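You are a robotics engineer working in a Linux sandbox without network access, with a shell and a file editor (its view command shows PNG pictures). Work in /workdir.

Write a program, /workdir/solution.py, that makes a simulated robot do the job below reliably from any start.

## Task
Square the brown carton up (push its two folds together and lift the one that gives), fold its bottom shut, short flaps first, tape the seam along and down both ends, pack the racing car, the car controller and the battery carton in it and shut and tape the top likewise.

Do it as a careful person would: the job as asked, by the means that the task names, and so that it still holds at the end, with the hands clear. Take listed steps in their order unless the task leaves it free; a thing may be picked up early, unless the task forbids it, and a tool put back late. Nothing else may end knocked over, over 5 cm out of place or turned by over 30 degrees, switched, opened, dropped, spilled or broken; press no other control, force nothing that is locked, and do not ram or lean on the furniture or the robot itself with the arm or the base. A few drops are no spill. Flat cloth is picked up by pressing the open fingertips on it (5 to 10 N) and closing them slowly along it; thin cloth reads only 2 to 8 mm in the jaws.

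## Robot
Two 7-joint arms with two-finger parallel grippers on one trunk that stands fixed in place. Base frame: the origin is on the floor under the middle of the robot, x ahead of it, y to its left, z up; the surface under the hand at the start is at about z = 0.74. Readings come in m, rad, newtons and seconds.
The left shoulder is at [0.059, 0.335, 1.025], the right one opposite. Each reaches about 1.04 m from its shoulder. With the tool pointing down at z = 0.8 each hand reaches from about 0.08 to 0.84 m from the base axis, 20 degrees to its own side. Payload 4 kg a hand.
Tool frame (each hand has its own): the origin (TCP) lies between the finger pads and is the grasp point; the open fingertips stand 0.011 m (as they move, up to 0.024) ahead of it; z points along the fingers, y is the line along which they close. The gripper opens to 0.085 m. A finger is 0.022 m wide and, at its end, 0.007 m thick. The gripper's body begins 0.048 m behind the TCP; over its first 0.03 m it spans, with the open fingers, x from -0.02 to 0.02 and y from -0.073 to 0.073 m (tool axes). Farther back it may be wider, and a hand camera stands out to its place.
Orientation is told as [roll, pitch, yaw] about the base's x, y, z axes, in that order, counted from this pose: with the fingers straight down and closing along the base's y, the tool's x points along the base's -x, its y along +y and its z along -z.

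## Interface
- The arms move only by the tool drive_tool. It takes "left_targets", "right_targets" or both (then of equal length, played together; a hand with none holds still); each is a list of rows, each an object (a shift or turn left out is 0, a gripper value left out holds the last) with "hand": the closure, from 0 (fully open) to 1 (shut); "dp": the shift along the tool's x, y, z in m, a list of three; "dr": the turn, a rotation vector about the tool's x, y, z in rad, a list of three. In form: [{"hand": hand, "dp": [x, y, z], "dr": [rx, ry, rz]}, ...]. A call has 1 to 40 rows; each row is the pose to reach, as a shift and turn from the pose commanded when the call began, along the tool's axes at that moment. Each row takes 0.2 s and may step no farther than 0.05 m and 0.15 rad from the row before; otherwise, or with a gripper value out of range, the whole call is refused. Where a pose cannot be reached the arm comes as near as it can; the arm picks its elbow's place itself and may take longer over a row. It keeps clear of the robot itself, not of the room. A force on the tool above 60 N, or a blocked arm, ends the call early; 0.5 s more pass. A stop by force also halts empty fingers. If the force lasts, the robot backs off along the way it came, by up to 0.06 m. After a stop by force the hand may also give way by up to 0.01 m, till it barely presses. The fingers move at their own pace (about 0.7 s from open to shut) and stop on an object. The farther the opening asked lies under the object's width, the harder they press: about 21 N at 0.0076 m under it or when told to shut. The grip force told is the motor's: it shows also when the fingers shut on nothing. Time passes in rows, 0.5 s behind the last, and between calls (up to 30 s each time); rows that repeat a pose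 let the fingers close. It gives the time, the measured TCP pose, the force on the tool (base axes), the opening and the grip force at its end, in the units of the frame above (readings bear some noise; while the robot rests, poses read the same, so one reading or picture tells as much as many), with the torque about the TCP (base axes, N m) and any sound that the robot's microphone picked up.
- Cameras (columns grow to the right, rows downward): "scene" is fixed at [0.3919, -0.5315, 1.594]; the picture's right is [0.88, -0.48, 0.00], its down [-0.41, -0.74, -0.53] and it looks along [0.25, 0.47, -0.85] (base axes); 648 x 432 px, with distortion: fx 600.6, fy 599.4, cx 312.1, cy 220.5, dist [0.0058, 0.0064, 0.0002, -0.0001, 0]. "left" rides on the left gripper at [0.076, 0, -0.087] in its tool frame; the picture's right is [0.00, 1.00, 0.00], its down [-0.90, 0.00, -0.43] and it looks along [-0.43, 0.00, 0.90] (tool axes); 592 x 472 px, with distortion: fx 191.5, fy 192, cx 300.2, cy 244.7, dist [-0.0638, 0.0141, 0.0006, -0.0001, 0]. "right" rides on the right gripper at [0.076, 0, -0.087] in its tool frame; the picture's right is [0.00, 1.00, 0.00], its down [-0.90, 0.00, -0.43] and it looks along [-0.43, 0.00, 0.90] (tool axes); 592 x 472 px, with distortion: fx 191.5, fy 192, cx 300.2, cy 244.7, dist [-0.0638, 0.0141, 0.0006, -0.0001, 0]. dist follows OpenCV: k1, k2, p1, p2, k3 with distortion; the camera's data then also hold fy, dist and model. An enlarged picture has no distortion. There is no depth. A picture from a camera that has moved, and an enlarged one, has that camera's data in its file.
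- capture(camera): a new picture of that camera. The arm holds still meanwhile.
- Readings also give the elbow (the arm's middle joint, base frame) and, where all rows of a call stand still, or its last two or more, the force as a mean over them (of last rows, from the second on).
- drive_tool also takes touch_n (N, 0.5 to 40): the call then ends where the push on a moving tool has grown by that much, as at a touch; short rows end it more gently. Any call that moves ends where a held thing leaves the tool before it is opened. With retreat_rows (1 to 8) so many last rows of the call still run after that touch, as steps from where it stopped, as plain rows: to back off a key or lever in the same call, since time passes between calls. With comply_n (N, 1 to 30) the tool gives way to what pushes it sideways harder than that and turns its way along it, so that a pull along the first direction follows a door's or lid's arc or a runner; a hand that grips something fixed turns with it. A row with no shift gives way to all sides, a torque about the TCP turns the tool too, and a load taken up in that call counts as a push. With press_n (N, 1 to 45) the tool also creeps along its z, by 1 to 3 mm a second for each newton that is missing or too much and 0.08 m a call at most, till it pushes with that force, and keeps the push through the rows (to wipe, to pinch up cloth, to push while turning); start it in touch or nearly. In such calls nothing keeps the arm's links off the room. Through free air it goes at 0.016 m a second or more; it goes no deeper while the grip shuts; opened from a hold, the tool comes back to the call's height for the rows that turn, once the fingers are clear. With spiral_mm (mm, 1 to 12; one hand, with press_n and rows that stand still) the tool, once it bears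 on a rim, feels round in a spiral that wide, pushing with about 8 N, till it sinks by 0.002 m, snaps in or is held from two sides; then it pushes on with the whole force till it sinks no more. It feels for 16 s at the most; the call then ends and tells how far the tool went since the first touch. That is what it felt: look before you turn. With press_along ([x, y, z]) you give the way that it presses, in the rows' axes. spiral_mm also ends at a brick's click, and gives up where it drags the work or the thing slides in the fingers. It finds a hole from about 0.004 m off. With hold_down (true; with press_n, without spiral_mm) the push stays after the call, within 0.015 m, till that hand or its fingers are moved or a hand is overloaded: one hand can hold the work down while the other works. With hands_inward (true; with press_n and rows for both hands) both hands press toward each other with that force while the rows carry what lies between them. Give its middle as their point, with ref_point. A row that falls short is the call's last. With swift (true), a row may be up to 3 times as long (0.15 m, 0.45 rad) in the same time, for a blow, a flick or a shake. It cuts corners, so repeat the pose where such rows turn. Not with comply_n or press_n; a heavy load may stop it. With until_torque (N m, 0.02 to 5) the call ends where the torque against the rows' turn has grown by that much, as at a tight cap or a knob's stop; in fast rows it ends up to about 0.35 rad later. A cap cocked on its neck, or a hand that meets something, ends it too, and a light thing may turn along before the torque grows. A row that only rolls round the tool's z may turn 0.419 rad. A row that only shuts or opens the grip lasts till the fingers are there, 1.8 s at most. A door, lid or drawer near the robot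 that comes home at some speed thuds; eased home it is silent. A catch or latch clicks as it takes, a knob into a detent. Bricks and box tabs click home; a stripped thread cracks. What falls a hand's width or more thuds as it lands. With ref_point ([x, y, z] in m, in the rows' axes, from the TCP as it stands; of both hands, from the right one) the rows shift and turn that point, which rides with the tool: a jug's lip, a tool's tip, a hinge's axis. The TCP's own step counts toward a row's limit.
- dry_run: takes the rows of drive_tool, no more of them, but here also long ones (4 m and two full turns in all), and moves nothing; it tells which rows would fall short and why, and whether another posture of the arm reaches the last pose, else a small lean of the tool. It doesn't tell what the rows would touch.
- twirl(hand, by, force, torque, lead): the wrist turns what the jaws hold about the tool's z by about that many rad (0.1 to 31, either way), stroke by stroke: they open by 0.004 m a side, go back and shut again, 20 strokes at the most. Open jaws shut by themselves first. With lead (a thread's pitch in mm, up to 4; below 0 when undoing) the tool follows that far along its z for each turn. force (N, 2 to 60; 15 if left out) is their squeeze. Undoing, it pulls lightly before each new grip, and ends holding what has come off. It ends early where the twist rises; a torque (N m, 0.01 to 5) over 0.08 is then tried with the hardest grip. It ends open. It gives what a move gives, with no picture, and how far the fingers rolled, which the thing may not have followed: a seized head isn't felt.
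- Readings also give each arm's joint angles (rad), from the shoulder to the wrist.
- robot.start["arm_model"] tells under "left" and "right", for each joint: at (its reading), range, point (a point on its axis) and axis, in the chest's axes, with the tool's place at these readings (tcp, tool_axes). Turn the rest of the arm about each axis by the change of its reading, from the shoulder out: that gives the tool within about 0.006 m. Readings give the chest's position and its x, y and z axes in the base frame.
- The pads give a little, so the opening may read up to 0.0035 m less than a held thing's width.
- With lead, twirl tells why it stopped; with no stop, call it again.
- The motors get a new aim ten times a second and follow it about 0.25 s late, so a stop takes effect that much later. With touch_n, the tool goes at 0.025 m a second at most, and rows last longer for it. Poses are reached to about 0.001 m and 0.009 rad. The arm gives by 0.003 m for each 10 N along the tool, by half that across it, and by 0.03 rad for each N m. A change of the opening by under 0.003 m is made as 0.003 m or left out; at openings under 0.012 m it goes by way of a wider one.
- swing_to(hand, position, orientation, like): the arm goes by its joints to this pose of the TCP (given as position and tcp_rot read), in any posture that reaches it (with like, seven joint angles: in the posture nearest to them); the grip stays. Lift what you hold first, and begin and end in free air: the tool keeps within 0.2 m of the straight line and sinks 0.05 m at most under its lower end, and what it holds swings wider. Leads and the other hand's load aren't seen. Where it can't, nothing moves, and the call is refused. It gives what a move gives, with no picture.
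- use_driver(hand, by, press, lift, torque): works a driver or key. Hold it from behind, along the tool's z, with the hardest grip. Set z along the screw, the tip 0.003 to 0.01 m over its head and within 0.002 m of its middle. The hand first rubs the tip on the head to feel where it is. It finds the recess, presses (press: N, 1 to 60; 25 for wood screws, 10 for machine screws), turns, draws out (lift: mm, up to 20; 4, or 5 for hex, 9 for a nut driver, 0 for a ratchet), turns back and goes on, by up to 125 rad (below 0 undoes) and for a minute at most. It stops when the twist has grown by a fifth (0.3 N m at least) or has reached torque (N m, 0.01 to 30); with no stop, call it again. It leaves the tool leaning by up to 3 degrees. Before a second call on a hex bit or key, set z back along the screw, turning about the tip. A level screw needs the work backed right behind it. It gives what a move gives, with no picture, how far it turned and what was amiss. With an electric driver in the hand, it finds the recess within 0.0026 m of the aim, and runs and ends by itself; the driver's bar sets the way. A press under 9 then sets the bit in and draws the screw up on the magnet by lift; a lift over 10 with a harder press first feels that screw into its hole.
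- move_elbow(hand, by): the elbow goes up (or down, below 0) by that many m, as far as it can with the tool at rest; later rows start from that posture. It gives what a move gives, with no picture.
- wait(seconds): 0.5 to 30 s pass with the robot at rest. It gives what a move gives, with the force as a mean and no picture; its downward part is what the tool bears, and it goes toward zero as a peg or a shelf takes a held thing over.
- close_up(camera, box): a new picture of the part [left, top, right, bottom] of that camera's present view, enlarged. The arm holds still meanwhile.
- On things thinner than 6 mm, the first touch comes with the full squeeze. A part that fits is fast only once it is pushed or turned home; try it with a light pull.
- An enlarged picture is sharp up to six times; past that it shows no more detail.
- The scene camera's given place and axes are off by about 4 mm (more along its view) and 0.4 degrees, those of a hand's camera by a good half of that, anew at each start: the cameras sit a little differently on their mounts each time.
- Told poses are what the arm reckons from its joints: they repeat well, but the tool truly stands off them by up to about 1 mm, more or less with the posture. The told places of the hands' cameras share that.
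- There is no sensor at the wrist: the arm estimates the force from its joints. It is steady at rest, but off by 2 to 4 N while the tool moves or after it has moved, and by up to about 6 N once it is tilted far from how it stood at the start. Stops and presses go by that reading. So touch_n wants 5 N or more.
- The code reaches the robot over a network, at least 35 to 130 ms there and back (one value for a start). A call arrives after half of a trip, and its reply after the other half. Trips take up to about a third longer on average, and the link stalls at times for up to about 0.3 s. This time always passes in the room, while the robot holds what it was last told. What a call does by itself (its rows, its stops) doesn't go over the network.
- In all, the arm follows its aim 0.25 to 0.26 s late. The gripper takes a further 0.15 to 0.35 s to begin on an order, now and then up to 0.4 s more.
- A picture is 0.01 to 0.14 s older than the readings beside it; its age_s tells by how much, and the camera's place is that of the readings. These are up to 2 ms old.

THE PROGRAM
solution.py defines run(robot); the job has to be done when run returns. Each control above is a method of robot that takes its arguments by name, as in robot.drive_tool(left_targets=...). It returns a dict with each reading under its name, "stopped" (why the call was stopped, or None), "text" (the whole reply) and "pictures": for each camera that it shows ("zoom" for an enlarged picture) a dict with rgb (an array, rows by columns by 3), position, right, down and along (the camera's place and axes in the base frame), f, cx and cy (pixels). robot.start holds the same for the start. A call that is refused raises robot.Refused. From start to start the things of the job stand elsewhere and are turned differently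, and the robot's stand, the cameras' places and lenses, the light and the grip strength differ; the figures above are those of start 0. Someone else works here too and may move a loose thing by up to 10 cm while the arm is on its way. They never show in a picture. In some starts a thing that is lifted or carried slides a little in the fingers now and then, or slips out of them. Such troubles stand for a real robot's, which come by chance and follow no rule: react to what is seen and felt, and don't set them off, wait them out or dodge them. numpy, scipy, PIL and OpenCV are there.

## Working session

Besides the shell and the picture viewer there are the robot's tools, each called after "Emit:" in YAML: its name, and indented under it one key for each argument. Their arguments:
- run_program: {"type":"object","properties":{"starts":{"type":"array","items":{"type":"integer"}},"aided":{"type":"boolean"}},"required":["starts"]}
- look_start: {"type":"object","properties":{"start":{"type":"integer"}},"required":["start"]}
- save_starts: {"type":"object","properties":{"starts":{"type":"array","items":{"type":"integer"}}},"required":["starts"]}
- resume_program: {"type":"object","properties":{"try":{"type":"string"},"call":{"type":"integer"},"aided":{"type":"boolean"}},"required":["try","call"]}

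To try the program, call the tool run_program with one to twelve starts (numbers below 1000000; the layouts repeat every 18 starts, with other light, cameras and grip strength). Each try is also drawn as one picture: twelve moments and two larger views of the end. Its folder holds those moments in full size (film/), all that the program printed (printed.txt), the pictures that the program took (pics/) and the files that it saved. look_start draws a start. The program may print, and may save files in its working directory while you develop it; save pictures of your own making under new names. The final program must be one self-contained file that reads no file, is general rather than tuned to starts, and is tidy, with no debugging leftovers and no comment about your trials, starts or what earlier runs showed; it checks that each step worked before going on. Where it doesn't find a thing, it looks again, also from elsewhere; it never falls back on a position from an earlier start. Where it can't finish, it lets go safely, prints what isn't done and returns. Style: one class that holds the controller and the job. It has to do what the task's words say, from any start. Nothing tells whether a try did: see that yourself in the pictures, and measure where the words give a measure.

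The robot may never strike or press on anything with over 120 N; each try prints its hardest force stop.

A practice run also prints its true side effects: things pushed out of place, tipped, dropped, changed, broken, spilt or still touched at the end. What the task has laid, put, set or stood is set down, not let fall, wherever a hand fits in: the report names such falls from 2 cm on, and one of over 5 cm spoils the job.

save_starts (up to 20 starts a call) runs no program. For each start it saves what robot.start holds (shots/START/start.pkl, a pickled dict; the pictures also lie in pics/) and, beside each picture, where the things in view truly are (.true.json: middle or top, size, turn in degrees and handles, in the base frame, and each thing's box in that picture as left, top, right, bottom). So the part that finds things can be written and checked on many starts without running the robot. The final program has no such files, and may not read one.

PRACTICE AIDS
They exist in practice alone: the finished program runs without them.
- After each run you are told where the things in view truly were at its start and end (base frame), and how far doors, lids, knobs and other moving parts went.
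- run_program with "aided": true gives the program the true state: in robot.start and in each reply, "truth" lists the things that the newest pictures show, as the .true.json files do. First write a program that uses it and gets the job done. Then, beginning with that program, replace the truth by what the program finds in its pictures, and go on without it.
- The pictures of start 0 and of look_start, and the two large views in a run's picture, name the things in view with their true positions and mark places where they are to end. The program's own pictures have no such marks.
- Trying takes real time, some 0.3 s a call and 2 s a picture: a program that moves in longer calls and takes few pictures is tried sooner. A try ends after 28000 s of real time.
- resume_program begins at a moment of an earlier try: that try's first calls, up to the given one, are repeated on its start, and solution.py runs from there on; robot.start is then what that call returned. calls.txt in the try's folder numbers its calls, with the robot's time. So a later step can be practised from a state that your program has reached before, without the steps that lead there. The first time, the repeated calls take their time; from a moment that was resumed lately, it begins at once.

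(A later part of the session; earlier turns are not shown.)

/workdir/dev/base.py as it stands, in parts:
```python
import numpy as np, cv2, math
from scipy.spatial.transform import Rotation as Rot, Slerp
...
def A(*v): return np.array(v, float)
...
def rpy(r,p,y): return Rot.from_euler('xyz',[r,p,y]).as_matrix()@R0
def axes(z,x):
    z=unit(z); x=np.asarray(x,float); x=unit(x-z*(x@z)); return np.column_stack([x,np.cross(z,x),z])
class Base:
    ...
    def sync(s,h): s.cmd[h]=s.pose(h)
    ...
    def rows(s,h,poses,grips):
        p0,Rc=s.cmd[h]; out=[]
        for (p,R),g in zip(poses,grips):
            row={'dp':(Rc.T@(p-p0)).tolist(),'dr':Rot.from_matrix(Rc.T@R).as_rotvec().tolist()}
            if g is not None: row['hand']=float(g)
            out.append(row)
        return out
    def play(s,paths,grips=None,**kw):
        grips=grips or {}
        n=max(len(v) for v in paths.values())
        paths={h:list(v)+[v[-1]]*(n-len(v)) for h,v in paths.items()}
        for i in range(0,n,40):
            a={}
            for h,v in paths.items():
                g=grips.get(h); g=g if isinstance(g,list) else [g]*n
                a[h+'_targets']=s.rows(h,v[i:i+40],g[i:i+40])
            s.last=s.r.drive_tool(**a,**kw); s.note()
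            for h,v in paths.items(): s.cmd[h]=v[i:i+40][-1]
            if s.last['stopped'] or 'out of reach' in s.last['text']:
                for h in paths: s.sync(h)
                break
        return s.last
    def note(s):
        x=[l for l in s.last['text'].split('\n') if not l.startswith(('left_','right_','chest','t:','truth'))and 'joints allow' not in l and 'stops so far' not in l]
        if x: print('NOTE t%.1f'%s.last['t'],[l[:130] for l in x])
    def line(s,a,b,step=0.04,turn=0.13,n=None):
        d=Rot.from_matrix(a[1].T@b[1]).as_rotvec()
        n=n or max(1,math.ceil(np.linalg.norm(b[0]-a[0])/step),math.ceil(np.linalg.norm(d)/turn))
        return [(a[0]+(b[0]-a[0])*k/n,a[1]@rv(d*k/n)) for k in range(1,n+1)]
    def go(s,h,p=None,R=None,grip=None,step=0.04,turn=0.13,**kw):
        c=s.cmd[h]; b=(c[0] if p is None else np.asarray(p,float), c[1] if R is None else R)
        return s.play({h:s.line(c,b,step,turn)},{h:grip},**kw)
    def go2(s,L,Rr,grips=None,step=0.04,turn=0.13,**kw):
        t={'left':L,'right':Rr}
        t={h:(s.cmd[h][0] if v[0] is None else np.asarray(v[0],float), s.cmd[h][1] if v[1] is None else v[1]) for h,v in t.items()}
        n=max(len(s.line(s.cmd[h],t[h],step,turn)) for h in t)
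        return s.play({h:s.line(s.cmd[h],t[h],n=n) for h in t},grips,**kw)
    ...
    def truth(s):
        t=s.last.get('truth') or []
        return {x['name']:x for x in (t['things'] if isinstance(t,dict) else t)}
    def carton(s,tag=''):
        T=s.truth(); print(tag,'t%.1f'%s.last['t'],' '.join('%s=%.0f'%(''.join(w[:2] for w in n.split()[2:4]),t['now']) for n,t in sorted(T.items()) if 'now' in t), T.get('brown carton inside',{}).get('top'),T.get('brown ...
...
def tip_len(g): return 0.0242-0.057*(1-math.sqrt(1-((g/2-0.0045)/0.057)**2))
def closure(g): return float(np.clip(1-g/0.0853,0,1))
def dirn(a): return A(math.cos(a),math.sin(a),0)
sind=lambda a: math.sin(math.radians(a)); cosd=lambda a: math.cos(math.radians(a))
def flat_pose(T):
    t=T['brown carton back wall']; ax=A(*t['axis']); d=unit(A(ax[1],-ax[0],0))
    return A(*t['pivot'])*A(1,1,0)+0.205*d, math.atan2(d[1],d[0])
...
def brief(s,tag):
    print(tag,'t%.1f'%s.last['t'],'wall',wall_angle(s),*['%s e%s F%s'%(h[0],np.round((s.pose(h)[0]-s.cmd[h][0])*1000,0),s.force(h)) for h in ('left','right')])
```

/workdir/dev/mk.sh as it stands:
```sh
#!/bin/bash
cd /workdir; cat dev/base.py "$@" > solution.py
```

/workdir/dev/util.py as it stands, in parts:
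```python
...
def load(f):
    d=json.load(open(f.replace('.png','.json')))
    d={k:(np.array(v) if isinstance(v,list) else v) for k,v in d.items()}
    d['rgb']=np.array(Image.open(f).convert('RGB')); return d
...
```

View /workdir/start0/pics/000_scene.png

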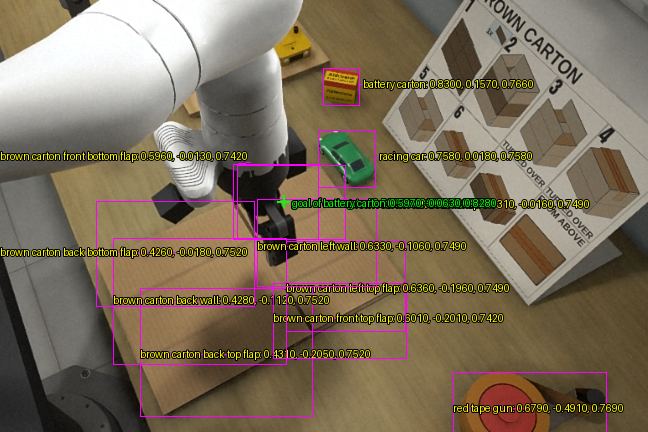

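```bash
cd /workdir; python3 -c "
import json
T=json.load(open('shots/13/pics/'+[f for f in __import__('os').listdir('shots/13/pics') if 'scene.true' in f][0]))
for t in T['things']: print(t)
"; ls runs/015_start13 runs/015_start13/*; cat runs/015_start13/printed.txt | tail -30
```

```text
{'name': 'brown carton', 'centre': [0.652, -0.14, 0.742], 'size': [0.24, 0.101, 0.004], 'yaw': -82.0, 'tilt': 0, 'foot_top_z': [0.74, 0.743]}
{'name': 'racing car', 'centre': [0.596, 0.073, 0.758], 'size': [0.122, 0.055, 0.036], 'yaw': 126.0, 'tilt': 0, 'foot_top_z': [0.74, 0.776], 'box': [215, 154, 280, 188]}
{'name': 'brown carton inside', 'top': [0.608, -0.146, 0.828], 'size': [0.228, 0.158], 'yaw': -82.0}
{'name': 'car controller', 'centre': [0.718, 0.102, 0.756], 'size': [0.104, 0.038, 0.032], 'yaw': 115.0, 'tilt': 0, 'foot_top_z': [0.74, 0.772], 'box': [277, 124, 325, 160]}
{'name': 'battery carton', 'centre': [0.861, 0.111, 0.766], 'size': [0.06, 0.032, 0.053], 'yaw': 143.0, 'tilt': 0, 'foot_top_z': [0.74, 0.793], 'box': [349, 97, 383, 132]}
{'name': 'brown carton back bottom flap', 'centre': [0.584, -0.321, 0.752], 'handles': [[0.555, -0.365, 0.752]], 'moves': 'turns', 'axis': [0.15, -0.99, 0.0], 'pivot': [0.627, -0.315, 0.752], 'now': 0.0, 'shut_open': [90.0, 0.0], 'box': [264, 271, 407, 422]}
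{'name': 'brown carton front bottom flap', 'centre': [0.559, -0.153, 0.742], 'handles': [[0.519, -0.12, 0.742]], 'moves': 'turns', 'axis': [-0.15, 0.99, 0.0], 'pivot': [0.602, -0.147, 0.742], 'now': 0.0, 'shut_open': [90.0, 0.0], 'box': [215, 228, 310, 330]}
{'name': 'brown carton left bottom flap', 'centre': [0.558, -0.118, 0.749], 'handles': [[0.527, -0.15, 0.75]], 'moves': 'turns', 'axis': [0.15, -0.99, 0.03], 'pivot': [0.601, -0.112, 0.749], 'now': 0.0, 'shut_open': [90.0, 0.0], 'box': [217, 207, 312, 291]}
{'name': 'brown carton right bottom flap', 'centre': [0.593, -0.356, 0.745], 'handles': [[0.555, -0.334, 0.744]], 'moves': 'turns', 'axis': [-0.15, 0.99, -0.03], 'pivot': [0.636, -0.349, 0.745], 'now': -0.0, 'shut_open': [90.0, 0.0], 'box': [356, 389, 407, 422]}
{'name': 'brown carton back wall', 'centre': [0.677, -0.308, 0.752], 'moves': 'turns', 'axis': [-0.99, -0.15, 0.0], 'pivot': [0.694, -0.426, 0.75], 'now': 178.0, 'shut_open': [90.0, 0.0], 'box': [310, 243, 468, 391]}
{'name': 'brown carton left wall', 'centre': [0.647, -0.105, 0.749], 'moves': 'turns', 'axis': [-0.99, -0.15, 0.0], 'pivot': [0.659, -0.189, 0.75], 'now': 2.0, 'shut_open': [90.0, 0.0], 'box': [260, 186, 363, 268]}
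{'name': 'brown carton right wall', 'centre': [0.682, -0.343, 0.745], 'moves': 'turns', 'axis': [-0.99, -0.15, 0.0], 'pivot': [0.67, -0.258, 0.743], 'now': 2.0, 'shut_open': [90.0, 0.0], 'box': [410, 357, 465, 391]}
{'name': 'spoiler', 'centre': [0.665, 0.255, 0.771], 'size': [0.034, 0.092, 0.034], 'yaw': -90.0, 'tilt': 0, 'foot_top_z': [0.754, 0.788], 'box': [240, 81, 272, 104]}
{'name': 'lamp bar', 'centre': [0.62, 0.328, 0.76], 'size': [0.012, 0.05, 0.012], 'yaw': -90.0, 'tilt': 0, 'foot_top_z': [0.754, 0.766]}
{'name': 'brown carton back top flap', 'centre': [0.77, -0.294, 0.752], 'handles': [[0.804, -0.289, 0.752]], 'moves': 'turns', 'axis': [-0.15, 0.99, 0.0], 'pivot': [0.727, -0.3, 0.752], 'now': 0.0, 'shut_open': [90.0, 0.0], 'box': [366, 224, 511, 352]}
{'name': 'brown carton left top flap', 'centre': [0.736, -0.092, 0.749], 'handles': [[0.77, -0.087, 0.749]], 'moves': 'turns', 'axis': [-0.15, 0.99, -0.03], 'pivot': [0.693, -0.098, 0.749], 'now': 0.0, 'shut_open': [90.0, 0.0], 'box': [309, 170, 404, 243]}
runs/015_start13/calls.txt
runs/015_start13/film.png
runs/015_start13/printed.txt
runs/015_start13/solution.py

runs/015_start13:
calls.txt
film
film.png
printed.txt
solution.py

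runs/015_start13/film:
00_11s.png
01_11s.png
02_19s.png
03_19s.png
04_19s.png
05_19s.png
06_25s.png
07_25s.png
08_25s.png
09_25s.png
10_26s.png
11_26s.png
down t21.0 wall 2.0 l e[ 0. -0.  3.] F[-0.1  0.5  6. ] r e[ 0. -0. -0.] F[-0.6 -0.7 -0.7]
0.0403 [0.55, 0.857, 0.026, 1.504, -0.148, 0.752, -0.305] [-0.028, 0.686, 0.195, 1.969, -0.251, 0.515, -1.288]
squeeze t23.1 wall 2.0 l e[ 3. 12.  1.] F[ 1.9 15.2  4.6] r e[ -1. -11.   0.] F[ -3.  -16.5   0.1]
th6 t24.6 wall 2.0 l e[ 2. 13. -3.] F[ 2.8 15.7 -3.5] r e[ -1. -10.  -0.] F[ -3. -15.   1.]
NOTE t26.0 ['stopped in row 3 (left hand): the held thing left the tool; the commanded pose is now the measured one']
th14 t26.0 wall 2.0 l e[0. 0. 0.] F[2.  1.5 0. ] r e[0. 0. 0.] F[ 1.2 -0.4 -1.8]
Traceback (most recent call last):
  File "solution.py", line 165, in run
    for t0,t1 in ((2,6),(6,14),(14,30),(30,50),(50,76)): sweep(t0,t1)
                                                         ~~~~~^^^^^^^
  File "solution.py", line 164, in sweep
    s.play(P); brief(s,'th%d'%t1)
    ~~~~~~^^^
  File "solution.py", line 35, in play
    s.last=s.r.drive_tool(**a,**kw); s.note()
           ~~~~~~~~~~~~~~^^^^^^^^^^
Refused: row 1 steps farther than a row can; nothing moved
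```

```bash
cd /workdir; python3 - <<'E'
import re
s=open('dev/base.py').read()
old=s[s.index("    def play(s,paths"):s.index("    def note(s):")]
new='''    def play(s,paths,grips=None,again=3,**kw):
        grips=grips or {}
        n=max(len(v) for v in paths.values())
        paths={h:list(v)+[v[-1]]*(n-len(v)) for h,v in paths.items()}
        G={h:(grips.get(h) if isinstance(grips.get(h),list) else [grips.get(h)]*n) for h in paths}
        P={h:[] for h in paths}; GG={h:[] for h in paths}; prev={h:s.cmd[h] for h in paths}
        for i in range(n):
            m=max(len(s.line(prev[h],paths[h][i],0.045,0.14)) for h in paths)
            for h in paths:
                P[h]+=s.line(prev[h],paths[h][i],n=m); GG[h]+=[G[h][i]]*m; prev[h]=paths[h][i]
        n=len(next(iter(P.values())))
        for i in range(0,n,40):
            a={h+'_targets':s.rows(h,v[i:i+40],GG[h][i:i+40]) for h,v in P.items()}
            s.last=s.r.drive_tool(**a,**kw); s.note()
            for h,v in P.items(): s.cmd[h]=v[i:i+40][-1]
            if s.last['stopped'] or 'out of reach' in s.last['text']:
                for h in P: s.sync(h)
                if again and 'held thing left' in str(s.last['stopped']):
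                    k=i+int(re.search(r'row (\\d+)',s.last['stopped']).group(1))-1
                    return s.play({h:v[k:] for h,v in P.items()},{h:GG[h][k:] for h in P},again-1,**kw)
                break
        return s.last
'''
s=s.replace(old,new).replace("import numpy as np, cv2, math","import numpy as np, cv2, math, re")
open('dev/base.py','w').write(s)
E
cat > dev/e6.py <<'E'
def run(robot):
    s=Base(robot)
    c,a=flat_pose(s.truth()); d=dirn(a); n=np.cross(d,Z); c=c+0.74*Z
    H=c-0.035*d+0.003*Z
    def FR(th): return H+0.17*(-cosd(th)*d+sind(th)*Z)
    def left(pre,lift=0,g=0.06):
        R=axes(-Z,d)
        return c+(0.205+0.011-pre)*d+(0.001+tip_len(g)+lift)*Z,R
    g=0.0853
    def right(th,pre,lift=0):
        t=np.interp(th,[2,30,60,90,150,175],[12,12,15,15,8,0])
        R=axes(sind(t)*d-cosd(t)*Z,n); y=cosd(t)*d+sind(t)*Z
        drop=np.interp(th,[2,20,60,90,150],[0.0064,0.0064,g*sind(15)-0.001,g*sind(15)-0.001,g*sind(8)-0.001])
        back=np.interp(th,[2,60,90,120,150],[0.001,0.005,0.003,0.016,0.03])
        E=FR(th)-drop*Z-(back-pre)*d
        return E+g/2*y-tip_len(g)*R[:,2]+lift*Z,R
    s.go2((A(0.45,0.15,0.92),rpy(0,0,2.3)),(A(0.48,-0.36,0.88),rpy(0,0,-1.5)))
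    s.go2(left(-0.012,0.08),right(2,-0.012,0.08),{'left':closure(0.06),'right':0})
    s.go2(left(-0.012,0.01),right(2,-0.012,0.01)); s.go2(left(-0.012),right(2,-0.012)); brief(s,'down'); print(s.last['left_grip_width'],s.last['left_joint angles'],s.last['right_joint angles'])
    s.go2(left(0.015),right(2,0.015),step=0.005); brief(s,'squeeze')
    def sweep(t0,t1,both=True):
        ths=np.linspace(t0,t1,int(abs(t1-t0)/2.5)+1)[1:]
        pre=lambda th: np.interp(th,[2,10,40,70,90],[0.015,0.012,0.004,0.002,0.0])
        P={'right':[right(t,pre(t)) for t in ths]}
        if both: P['left']=[left(pre(t)) for t in ths]
        s.play(P); brief(s,'th%d'%t1)
    for t0,t1 in ((2,8),(8,20),(20,45),(45,72)): sweep(t0,t1)
    robot.capture(camera='scene')
    s.go('left',s.cmd['left'][0]+0.04*d+0.02*Z); s.go('left',s.cmd['left'][0]+0.15*d+0.2*Z); brief(s,'away')
    for t0,t1 in ((72,90),(90,110),(110,130)): sweep(t0,t1,False)
    robot.capture(camera='scene')
    ths=np.linspace(130,70,16)[1:]; s.play({'right':[right(t,-0.004,0.008) for t in ths]}); brief(s,'back')
    s.go('right',s.cmd['right'][0]-0.1*d+0.06*Z); brief(s,'free'); s.carton()
    robot.capture(camera='scene')
    s.last=robot.wait(seconds=10); s.carton()
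E
dev/mk.sh dev/kin.py dev/e6.py
```

```text
(no output)
```

Emit:
resume_program:
  try: "006_start13"
  call: 7
  aided: true

```text
start 13: the program ran to its end; ended at 56 s after 20 calls; force stops 0; side effects: none; picture: runs/016_start13/film.png
truly, at the start (base frame, m): brown carton middle [0.652, -0.14, 0.742], turned -82.0 degrees; racing car middle [0.596, 0.073, 0.758], turned 126.0 degrees; brown carton inside top [0.608, -0.146, 0.828], turned -82.0 degrees; car controller middle [0.718, 0.102, 0.756], turned 115.0 degrees; battery carton middle [0.861, 0.111, 0.766], turned 143.0 degrees; brown carton back bottom flap middle [0.584, -0.321, 0.752], turned to 0.0 degrees (shut 90.0, open 0.0); brown carton front bottom flap middle [0.559, -0.153, 0.742], turned to 0.0 degrees (shut 90.0, open 0.0); brown carton left bottom flap middle [0.558, -0.118, 0.749], turned to 0.0 degrees (shut 90.0, open 0.0); brown carton right bottom flap middle [0.593, -0.356, 0.745], turned to -0.0 degrees (shut 90.0, open 0.0); brown carton back wall middle [0.677, -0.308, 0.752], turned to 178.0 degrees (shut 90.0, open 0.0); brown carton left wall middle [0.647, -0.105, 0.749], turned to 2.0 degrees (shut 90.0, open 0.0); brown carton right wall middle [0.682, -0.343, 0.745], turned to 2.0 degrees (shut 90.0, open 0.0); spoiler middle [0.665, 0.255, 0.771], turned -90.0 degrees; lamp bar middle [0.62, 0.328, 0.76], turned -90.0 degrees; brown carton back top flap middle [0.77, -0.294, 0.752], turned to 0.0 degrees (shut 90.0, open 0.0); brown carton left top flap middle [0.736, -0.092, 0.749], turned to 0.0 degrees (shut 90.0, open 0.0)
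truly, at the end (base frame, m): brown carton middle [0.514, -0.057, 0.742], turned -96.0 degrees; racing car middle [0.601, 0.116, 0.758], turned 126.0 degrees; brown carton inside top [0.47, -0.053, 0.829], turned -96.0 degrees; car controller middle [0.718, 0.102, 0.756], turned 115.0 degrees; battery carton middle [0.861, 0.111, 0.766], turned 143.0 degrees; spoiler middle [0.665, 0.255, 0.771], turned -90.0 degrees; brown carton right wall middle [0.493, -0.262, 0.745], turned to 2.0 degrees (shut 90.0, open 0.0); lamp bar middle [0.62, 0.328, 0.76], turned -90.0 degrees; brown carton back wall middle [0.497, -0.226, 0.752], turned to 178.0 degrees (shut 90.0, open 0.0); brown carton right bottom flap middle [0.404, -0.252, 0.745], turned to -0.1 degrees (shut 90.0, open 0.0); brown carton right top flap middle [0.583, -0.271, 0.745], turned to -0.1 degrees (shut 90.0, open 0.0); brown carton back bottom flap middle [0.403, -0.217, 0.751], turned to 0.4 degrees (shut 90.0, open 0.0); brown carton back top flap middle [0.59, -0.236, 0.751], turned to 0.4 degrees (shut 90.0, open 0.0); aerial tube middle [0.7, 0.385, 0.818], turned -90.0 degrees; bumper middle [0.62, 0.392, 0.762], turned -90.0 degrees; bumper middle [0.62, 0.442, 0.762], turned -90.0 degrees
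truly, parts that move: brown carton back bottom flap turns from 90 (shut) to 0 (open) degrees: 0 at the start, 0 to 0.4 on the way, 0.4 at the end; brown carton front bottom flap turns from 90 (shut) to 0 (open) degrees: 0 at the start, 0 to 0.1 on the way, -0 at the end; brown carton left bottom flap turns from 90 (shut) to 0 (open) degrees: 0 at the start, 0 to 0.3 on the way, 0.3 at the end; brown carton right bottom flap turns from 90 (shut) to 0 (open) degrees: -0 at the start, -0.1 to -0 on the way, -0.1 at the end; brown carton back wall turns from 90 (shut) to 0 (open) degrees: 178 at the start, 177.9 to 178 on the way, 178 at the end; brown carton left wall turns from 90 (shut) to 0 (open) degrees: 2 at the start, 2 to 2.1 on the way, 2 at the end; brown carton right wall turns from 90 (shut) to 0 (open) degrees: 2 at the start, 2 to 2.1 on the way, 2 at the end; brown carton back top flap turns from 90 (shut) to 0 (open) degrees: 0 at the start, 0 to 0.4 on the way, 0.4 at the end
down t19.6 wall 2.0 l e[1. 0. 0.] F[ 3.  -0.4  0.8] r e[ 0. -1. -0.] F[-1.   0.5  0.6]
0.0603 [0.761, 0.892, 0.401, 1.525, -0.435, 0.81, -1.642] [-0.372, 0.731, -0.253, 1.955, -0.075, 0.49, 0.127]
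squeeze t21.5 wall 2.0 l e[ 3. 14.  0.] F[ 3.1 17.9  3.5] r e[  0. -13.  -1.] F[ -2.2 -18.8   0.1]
th8 t22.5 wall 2.0 l e[ 3. 12.  0.] F[ 2.2 15.9  3.8] r e[  0. -11.   0.] F[ -3.2 -16.2   0.1]
th20 t23.9 wall 2.0 l e[ 2. 10.  0.] F[ 3.1 13.2  3. ] r e[  0. -11.   0.] F[ -1.7 -16.8   1.1]
th45 t26.4 wall 2.1 l e[ 4. 17. -0.] F[ 3.8 20.4  3.9] r e[  1. -18.   3.] F[ -1.3 -29.2   7.6]
NOTE t29.1 ['stopped in row 10 (right hand): the arm was blocked (hand on something outside); the commanded pose is now the measured one']
th72 t29.1 wall 2.1 l e[0. 0. 0.] F[ 1.1  0.8 -0.1] r e[0. 0. 0.] F[-0.8 -1.9 -1.5]
away t33.0 wall 2.0 l e[ 1.  1. -1.] F[ 2.1 -0.6  0.6] r e[-1.  2.  1.] F[0.4 0.2 0.6]
th90 t35.1 wall 2.0 l e[ 1.  1. -1.] F[ 2.3 -0.3  0.4] r e[-1.  2.  3.] F[ 0.1  1.4 -0.4]
th110 t37.3 wall 2.0 l e[ 1.  1. -1.] F[ 2.4 -0.2  0.4] r e[-2.  3.  4.] F[ 1.2 -0.1  1.1]
th130 t39.5 wall 2.0 l e[ 1.  1. -1.] F[ 2.4 -0.3  0.4] r e[-1.  3.  4.] F[-0.1  1.   0.4]
back t43.2 wall 2.0 l e[ 1.  1. -1.] F[ 2.  -0.5  0.5] r e[-1.  2.  2.] F[-0.5  0.4  1.1]
free t45.1 wall 2.0 l e[ 1.  1. -1.] F[ 1.8 -1.   0.3] r e[ 0.  2. -0.] F[-0.8  0.6  0. ]
 t45.1 babo=0 bato=0 bawa=178 ribo=-0 rito=-0 riwa=2 [0.47, -0.053, 0.829] -96.0 [0.514, -0.057, 0.742]
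 t55.8 babo=0 bato=0 bawa=178 ribo=-0 rito=-0 riwa=2 [0.47, -0.053, 0.829] -96.0 [0.514, -0.057, 0.742]
```

View /workdir/runs/016_start13/film.png

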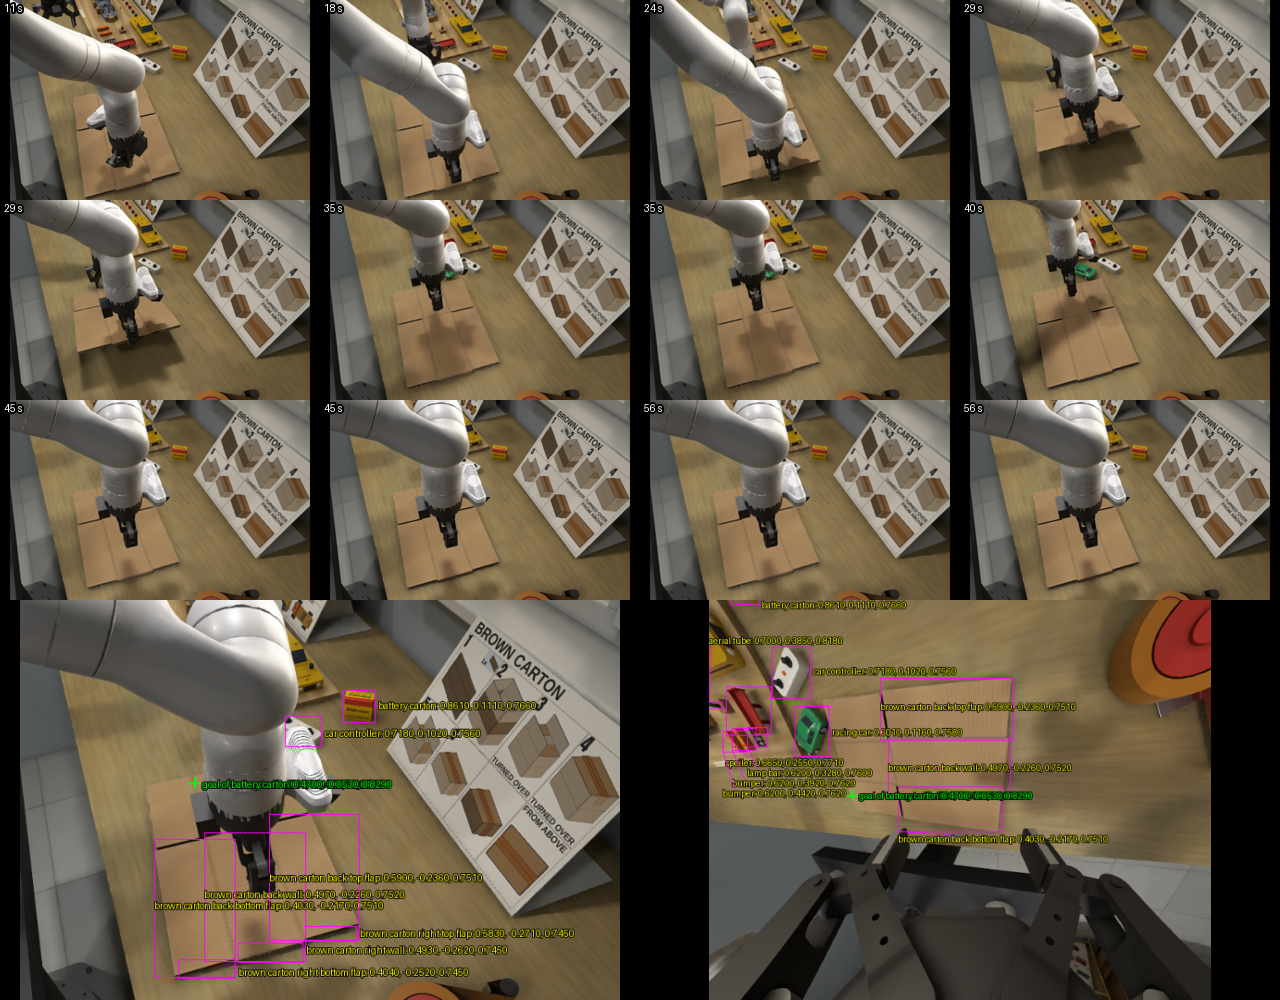

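```bash
cd /workdir; cat runs/008_start13/printed.txt | head -40; sed -n '/^def run/,$p' runs/008_start13/solution.py
```

```text
 l t30.8 [0.5238 0.0447 0.765 ] err [0. 0. 0.] rot [ 0.005 -0.037  1.464] F [ 1.2 28.6  5.7] M [ 0.41 -0.04  0.03] w 0.0 13.6
 r t30.8 [ 0.4692 -0.3823  0.7654] err [0. 0. 0.] rot [-0.003 -0.033 -1.707] F [ -3.2 -28.    2.2] M [-0.37  0.05  0.06] w 0.0 13.5
2 [0.5238 0.0448 0.765 ] [ 0.4691 -0.3818  0.7709] [ 2.6 28.1  4.9] [ -4.6 -29.1   0.1]
 t31.5 babo=0 bato=0 bawa=176 frbo=0 frto=0 lebo=0 leto=-0 lewa=4 ribo=-0 rito=-0 riwa=4 [0.464, -0.079, 0.828] -97.0 [0.508, -0.084, 0.742]
4 [0.5239 0.0449 0.765 ] [ 0.4688 -0.3812  0.7769] [ 2.7 28.2  4.9] [ -5.4 -30.9   0.3]
 t32.3 babo=0 bato=0 bawa=174 frbo=0 frto=0 lebo=0 leto=-0 lewa=6 ribo=-0 rito=-0 riwa=6 [0.464, -0.079, 0.828] -97.0 [0.508, -0.084, 0.742]
6 [0.5239 0.0449 0.765 ] [ 0.4694 -0.3804  0.7833] [ 2.7 28.2  4.8] [ -4.1 -29.7   3. ]
 t33.1 babo=0 bato=0 bawa=172 frbo=0 frto=0 lebo=0 leto=-0 lewa=8 ribo=-0 rito=-0 riwa=8 [0.464, -0.079, 0.828] -97.0 [0.508, -0.084, 0.742]
9 [0.5239 0.0451 0.7649] [ 0.4695 -0.379   0.7924] [ 2.8 28.4  4.7] [ -3.8 -28.3   2.8]
 t33.8 babo=0 bato=0 bawa=169 frbo=0 frto=0 lebo=0 leto=-0 lewa=11 ribo=-0 rito=-0 riwa=11 [0.464, -0.079, 0.828] -97.0 [0.508, -0.084, 0.742]
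12 [0.5242 0.0454 0.7649] [ 0.4698 -0.3772  0.802 ] [ 2.6 28.7  5.4] [ -4.2 -27.1   3.6]
 t34.6 babo=0 bato=0 bawa=166 frbo=0 frto=0 lebo=0 leto=-0 lewa=14 ribo=-0 rito=-0 riwa=14 [0.464, -0.079, 0.828] -97.0 [0.508, -0.084, 0.742]
16 [0.5242 0.0455 0.7649] [ 0.4702 -0.374   0.814 ] [ 2.9 28.7  4.8] [ -4.8 -26.    6.5]
 t35.6 babo=0 bato=0 bawa=161 frbo=0 frto=0 lebo=0 leto=-0 lewa=19 ribo=-0 rito=-0 riwa=19 [0.464, -0.079, 0.828] -97.0 [0.508, -0.084, 0.742]
20 [0.5242 0.0454 0.7649] [ 0.4709 -0.3698  0.826 ] [ 3.2 28.5  4.3] [ -4.  -23.9   9.5]
 t36.6 babo=0 bato=0 bawa=157 frbo=0 frto=0 lebo=0 leto=-0 lewa=23 ribo=-0 rito=-0 riwa=23 [0.464, -0.079, 0.828] -97.0 [0.508, -0.084, 0.742]
25 [0.5243 0.0456 0.7648] [ 0.4717 -0.3632  0.8409] [ 3.2 28.6  4.4] [ -3.4 -20.8  10.3]
 t37.6 babo=0 bato=0 bawa=152 frbo=0 frto=0 lebo=0 leto=-0 lewa=28 ribo=-0 rito=-0 riwa=28 [0.464, -0.079, 0.828] -97.0 [0.508, -0.085, 0.742]
30 [0.5242 0.0452 0.7647] [ 0.4733 -0.3558  0.8551] [ 3.4 28.   3.9] [ -3.2 -22.   10.5]
 t38.5 babo=0 bato=0 bawa=146 frbo=0 frto=0 lebo=0 leto=-0 lewa=34 ribo=-0 rito=-0 riwa=34 [0.464, -0.08, 0.828] -97.0 [0.508, -0.085, 0.742]
40 [0.521  0.0289 0.7658] [ 0.4754 -0.3324  0.8754] [2.1 9.5 0.9] [ -1.8 -10.8   1.4]
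 t39.7 babo=0 bato=0 bawa=126 frbo=0 frto=0 lebo=0 leto=0 lewa=54 ribo=-0 rito=-0 riwa=54 [0.461, -0.096, 0.832] -97.0 [0.505, -0.104, 0.745]
50 [0.5227 0.0348 0.7675] [ 0.4767 -0.3189  0.8972] [ 0.8 19.4  5.3] [ -1.7 -21.1   1. ]
 t40.9 babo=0 bato=0 bawa=125 frbo=0 frto=0 lebo=0 leto=0 lewa=55 ribo=-0 rito=-0 riwa=55 [0.462, -0.089, 0.839] -97.0 [0.505, -0.103, 0.753]
60 [0.5249 0.0419 0.7697] [ 0.479  -0.3032  0.9154] [-0.8 30.8  9.2] [ -3.8 -34.3   4.4]
 t42.1 babo=0 bato=0 bawa=122 frbo=0 frto=0 lebo=0 leto=0 lewa=58 ribo=-0 rito=-0 riwa=58 [0.463, -0.084, 0.844] -97.0 [0.506, -0.102, 0.758]
70 [0.5277 0.0485 0.7712] [ 0.4858 -0.2897  0.9299] [-0.6 41.7  8.5] [ -4.7 -41.4   8.9]
 t43.2 babo=0 bato=0 bawa=120 frbo=0 frto=0 lebo=0 leto=0 lewa=60 ribo=-0 rito=-0 riwa=60 None None [0.508, -0.102, 0.762]
NOTE t44.8 ['stops so far: 1', 'stopped in row 3 (right hand): the arm was blocked; the commanded pose is now the measured one']
80 [0.5298 0.0474 0.7723] [ 0.5036 -0.2905  0.9401] [ 1.   1.2 -0.5] [-0.8 -2.2 -1.5]
 t44.8 babo=0 bato=0 bawa=129 frbo=0 frto=0 lebo=0 leto=1 lewa=51 ribo=-0 rito=-0 riwa=51 None None [0.518, -0.085, 0.769]
NOTE t47.5 ['stops so far: 2', 'stopped in row 8 (right hand): the arm was blocked; the commanded pose is now the measured one']
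90 [0.5328 0.0584 0.7764] [ 0.4728 -0.2552  0.936 ] [0.4 2.7 1.1] [-1.  -4.7 -1.2]
 t47.5 babo=0 bato=0 bawa=111 frbo=1 frto=0 lebo=0 leto=1 lewa=69 ribo=-0 rito=-0 riwa=69 [0.459, -0.061, 0.837] -100.0 [0.501, -0.076, 0.751]
NOTE t50.1 ['stops so far: 3', 'stopped in row 8 (right hand): the arm was blocked; the commanded pose is now the measured one']
100 [0.5368 0.0654 0.7787] [ 0.4747 -0.2248  0.9354] [1.4 3.3 1. ] [-0.5 -3.4  2.9]
 t50.1 babo=0 bato=0 bawa=99 frbo=1 frto=0 lebo=0 leto=1 lewa=81 ribo=-0 rito=-0 riwa=81 [0.459, -0.064, 0.828] -100.0 [0.503, -0.072, 0.742]
 l t50.1 [0.5368 0.0654 0.7787] err [13.  20.7 13.7] rot [-0.049  0.459  1.435] F [1.4 3.3 1. ] M [-0.27  0.08 -0.19] w 0.0 13.3
 r t50.1 [ 0.4747 -0.2248  0.9354] err [0. 0. 0.] rot [-0.049 -0.276 -1.717] F [-0.5 -3.4  2.9] M [0.   0.3  0.02] w 0.0 18.8
def run(robot):
    s=Base(robot); s.show()
    a=1.45; d=A(math.cos(a),math.sin(a),0)
    p0=s.cmd['right'][0].copy()
    for th in (2,4,6,9,12,16,20,25,30,40,50,60,70,80,90,100):
        t=math.radians(th)
        s.go('right',p0+0.17*(1-math.cos(t))*d+0.17*math.sin(t)*Z,step=0.01)
        print(th,s.pose('left')[0],s.pose('right')[0],s.force('left'),s.force('right')); s.carton()
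        if abs(s.force('left')[1])>50: break
    s.show()
    robot.capture(camera='left'); robot.capture(camera='right')
```

```bash
cd /workdir; sed -i 's/s.go2(left(0.015),right(2,0.015),step=0.005)/s.go2(left(0.027),right(2,0.027),step=0.008)/; s/np.interp(th,\[2,10,40,70,90\],\[0.015,0.012,0.004,0.002,0.0\])/np.interp(th,[2,7,20,40,70,90],[0.027,0.027,0.010,0.005,0.002,0.0])/' dev/e6.py; sed -i "s/    for t0,t1 in ((2,8),(8,20),(20,45),(45,72)): sweep(t0,t1)/    for t0,t1 in ((2,8),(8,20),(20,45),(45,72)):\n        sweep(t0,t1)\n        if (wall_angle(s) or 90)<3: return/" dev/e6.py; dev/mk.sh dev/kin.py dev/e6.py
```

```text
(no output)
```

Emit:
resume_program:
  try: "006_start13"
  call: 7
  aided: true

```text
start 13: the program ran to its end; ended at 56 s after 21 calls; force stops 1, the hardest at 63 N; side effects: none; picture: runs/017_start13/film.png
truly, at the start (base frame, m): brown carton middle [0.652, -0.14, 0.742], turned -82.0 degrees; racing car middle [0.596, 0.073, 0.758], turned 126.0 degrees; brown carton inside top [0.608, -0.146, 0.828], turned -82.0 degrees; car controller middle [0.718, 0.102, 0.756], turned 115.0 degrees; battery carton middle [0.861, 0.111, 0.766], turned 143.0 degrees; brown carton back bottom flap middle [0.584, -0.321, 0.752], turned to 0.0 degrees (shut 90.0, open 0.0); brown carton front bottom flap middle [0.559, -0.153, 0.742], turned to 0.0 degrees (shut 90.0, open 0.0); brown carton left bottom flap middle [0.558, -0.118, 0.749], turned to 0.0 degrees (shut 90.0, open 0.0); brown carton right bottom flap middle [0.593, -0.356, 0.745], turned to -0.0 degrees (shut 90.0, open 0.0); brown carton back wall middle [0.677, -0.308, 0.752], turned to 178.0 degrees (shut 90.0, open 0.0); brown carton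 left wall middle [0.647, -0.105, 0.749], turned to 2.0 degrees (shut 90.0, open 0.0); brown carton right wall middle [0.682, -0.343, 0.745], turned to 2.0 degrees (shut 90.0, open 0.0); spoiler middle [0.665, 0.255, 0.771], turned -90.0 degrees; lamp bar middle [0.62, 0.328, 0.76], turned -90.0 degrees; brown carton back top flap middle [0.77, -0.294, 0.752], turned to 0.0 degrees (shut 90.0, open 0.0); brown carton left top flap middle [0.736, -0.092, 0.749], turned to 0.0 degrees (shut 90.0, open 0.0)
truly, at the end (base frame, m): brown carton middle [0.531, 0.018, 0.742], turned -100.0 degrees; racing car middle [0.608, 0.156, 0.758], turned 171.0 degrees; brown carton inside top [0.487, 0.026, 0.828], turned -100.0 degrees; car controller middle [0.718, 0.102, 0.756], turned 115.0 degrees; battery carton middle [0.861, 0.111, 0.766], turned 143.0 degrees; spoiler middle [0.665, 0.255, 0.771], turned -90.0 degrees; brown carton right wall middle [0.496, -0.179, 0.774], turned to 22.2 degrees (shut 90.0, open 0.0); lamp bar middle [0.62, 0.328, 0.76], turned -90.0 degrees; brown carton back wall middle [0.504, -0.137, 0.81], turned to 157.8 degrees (shut 90.0, open 0.0); brown carton right top flap middle [0.585, -0.194, 0.774], turned to -0.0 degrees (shut 90.0, open 0.0); brown carton left wall middle [0.538, 0.059, 0.778], turned to 22.2 degrees (shut 90.0, open 0.0); brown carton back top flap middle [0.596, -0.153, 0.81], turned to 0.0 degrees (shut 90.0, open 0.0); brown carton right bottom flap middle [0.408, -0.163, 0.774], turned to -0.0 degrees (shut 90.0, open 0.0); brown carton left bottom flap middle [0.449, 0.075, 0.778], turned to 0.0 degrees (shut 90.0, open 0.0); brown carton back bottom flap middle [0.411, -0.121, 0.81], turned to 0.0 degrees (shut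 90.0, open 0.0); bumper middle [0.62, 0.392, 0.762], turned -90.0 degrees
truly, parts that move: brown carton back bottom flap turns from 90 (shut) to 0 (open) degrees: 0 at the start, 0 to 0 on the way, 0 at the end; brown carton front bottom flap turns from 90 (shut) to 0 (open) degrees: 0 at the start, 0 to 0.1 on the way, 0.1 at the end; brown carton left bottom flap turns from 90 (shut) to 0 (open) degrees: 0 at the start, 0 to 0 on the way, 0 at the end; brown carton right bottom flap turns from 90 (shut) to 0 (open) degrees: -0 at the start, -0 to -0 on the way, -0 at the end; brown carton back wall turns from 90 (shut) to 0 (open) degrees: 178 at the start, 92.1 to 178 on the way, 157.8 at the end; brown carton left wall turns from 90 (shut) to 0 (open) degrees: 2 at the start, 2 to 87.9 on the way, 22.2 at the end; brown carton right wall turns from 90 (shut) to 0 (open) degrees: 2 at the start, 2 to 87.9 on the way, 22.2 at the end; brown carton back top flap turns from 90 (shut) to 0 (open) degrees: 0 at the start, 0 to 0 on the way, 0 at the end
down t19.6 wall 2.0 l e[1. 0. 0.] F[ 3.  -0.4  0.4] r e[ 0. -1.  0.] F[-2.   0.2  0.1]
0.0603 [0.763, 0.892, 0.403, 1.525, -0.435, 0.812, -1.644] [-0.37, 0.731, -0.253, 1.958, -0.075, 0.485, 0.126]
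squeeze t21.9 wall 2.5 l e[ 5. 27.  0.] F[ 2.1 34.1  7.3] r e[ -0. -23.   0.] F[ -6.2 -35.3   0.4]
th8 t22.9 wall 8.9 l e[ 5. 26.  0.] F[ 1.4 33.   7.9] r e[  0. -21.   1.] F[ -3.5 -33.9   4. ]
th20 t24.2 wall 20.5 l e[ 3. 10. -0.] F[ 3.8 12.   2.7] r e[ 0. -7.  1.] F[-0.5 -9.4  1.1]
NOTE t27.0 ['stopped in row 10 (left hand): the held thing left the tool; the commanded pose is now the measured one']
th45 t27.8 wall 45.2 l e[ 1.  4. -0.] F[1.9 6.8 0.8] r e[ 1. -2.  1.] F[-0.6 -4.8  4.3]
th72 t30.4 wall 69.8 l e[2. 5. 1.] F[0.1 9.3 1.5] r e[ 0. -5.  2.] F[ -1.6 -11.5   4.5]
away t33.4 wall 41.5 l e[-0. -1. -0.] F[ 2.  -0.2 -0.1] r e[-0.  1. -0.] F[-0.6 -0.5 -0.2]
th90 t35.4 wall 41.1 l e[-0. -1.  0.] F[ 1.9 -0.3  0.1] r e[-0.  1.  0.] F[0.4 1.9 2.3]
th110 t37.6 wall 69.8 l e[-1. -1.  0.] F[ 1.8 -0.6  0.1] r e[ 1. -0.  3.] F[-2.1 -1.9  6.3]
NOTE t39.9 ['stopped in row 8 (right hand): the force on the tool passed its limit at 63 N (the readings are from after the stop); the commande']
th130 t39.9 wall 87.9 l e[-0. -0.  0.] F[ 2.2 -0.9 -0.5] r e[0. 0. 0.] F[ 0.  -1.7  3.5]
back t43.6 wall 22.19999999999999 l e[-0. -1.  0.] F[ 1.8 -1.1  0. ] r e[ 1. -1.  0.] F[-0.5 -0.6  0.2]
free t45.0 wall 22.2 l e[-0. -1.  0.] F[ 1.6 -1.4 -0.1] r e[ 2. -1.  1.] F[-1.1 -0.1 -0.8]
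 t45.0 babo=0 bato=0 bawa=158 lebo=0 lewa=22 ribo=-0 rito=-0 riwa=22 [0.487, 0.026, 0.828] -100.0 [0.531, 0.018, 0.742]
 t55.6 babo=0 bato=0 bawa=158 lebo=0 lewa=22 ribo=-0 rito=-0 riwa=22 [0.487, 0.026, 0.828] -100.0 [0.531, 0.018, 0.742]
```

```bash
cd /workdir; cat > dev/e6.py <<'E'
def run(robot):
    s=Base(robot)
    c,a=flat_pose(s.truth()); d=dirn(a); n=np.cross(d,Z); c=c+0.74*Z
    H=c-0.035*d+0.0035*Z
    def FR(th): return H+0.17*(-cosd(th)*d+sind(th)*Z)
    def left(th,pre,lift=0,g=0.06):
        t=np.interp(th,[20,70],[0,30])
        R=axes(-sind(t)*d-cosd(t)*Z,d); h=0.001+0.022*sind(t)
        E=c+(0.205-pre+0.0035*sind(th))*d+(h+lift)*Z-(h-0.001)*cosd(th)/sind(th)*d
        return E+0.011*R[:,0]-tip_len(g)*R[:,2],R
    g=0.0853
    def right(th,pre,press,lift=0):
        t=np.interp(th,[2,30,60,90,150,175],[12,12,15,15,8,0])
        R=axes(sind(t)*d-cosd(t)*Z,n); y=cosd(t)*d+sind(t)*Z
        K=FR(th)-0.0035*(sind(th)*d+cosd(th)*Z)
        ez=max(FR(th)[2]+0.0035-g*sind(t)-press,0.743)
        E=K+(ez-K[2])*Z+(K[2]-ez)*min(math.tan(math.radians(t)),cosd(th)/sind(th))*d+pre*d
        return E+g/2*y-tip_len(g)*R[:,2]+lift*Z,R
    s.go2((A(0.45,0.15,0.92),rpy(0,0,2.3)),(A(0.48,-0.36,0.88),rpy(0,0,-1.5)))
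    s.go2(left(2,-0.012,0.08),right(2,-0.012,0,0.08),{'left':closure(0.06),'right':0})
    s.go2(left(2,-0.012,0.01),right(2,-0.012,0,0.01)); s.go2(left(2,-0.012),right(2,-0.012,0)); brief(s,'down')
    s.go2(left(2,0.027),right(2,0.027,-0.005),step=0.008); brief(s,'squeeze')
    pre=lambda th: np.interp(th,[2,7,20,40,70,90],[0.027,0.027,0.008,0.003,0.001,0.0])
    def sweep(t0,t1,both=True,press=-0.005,p=None):
        ths=np.linspace(t0,t1,int(abs(t1-t0)/2.5)+1)[1:]
        P={'right':[right(t,pre(t) if p is None else p,press) for t in ths]}
        if both: P['left']=[left(t,pre(t) if p is None else 0) for t in ths]
        s.play(P); brief(s,'th%d'%t1)
    for t0,t1 in ((2,20),(20,60),(60,75),(75,90)): sweep(t0,t1)
    robot.capture(camera='scene')
    for t0 in (90,80,70,60,50,40): sweep(t0,t0-10,p=0)
    sweep(30,70,p=0); sweep(70,90)
    s.go('right',*right(90,0,0.004)); brief(s,'press')
    s.go('left',s.cmd['left'][0]+0.04*d+0.02*Z); s.go('left',s.cmd['left'][0]+0.15*d+0.2*Z); brief(s,'away')
    for t0,t1 in ((90,110),(110,130),(130,150)): sweep(t0,t1,False,0.003)
    robot.capture(camera='scene')
    for k in range(6):
        s.go('right',s.cmd['right'][0]+0.016*Z-0.004*d,step=0.004); brief(s,'lift')
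    s.go('right',s.cmd['right'][0]-0.1*d+0.06*Z); brief(s,'free'); s.carton()
    robot.capture(camera='scene')
E
dev/mk.sh dev/kin.py dev/e6.py
```

```text
(no output)
```

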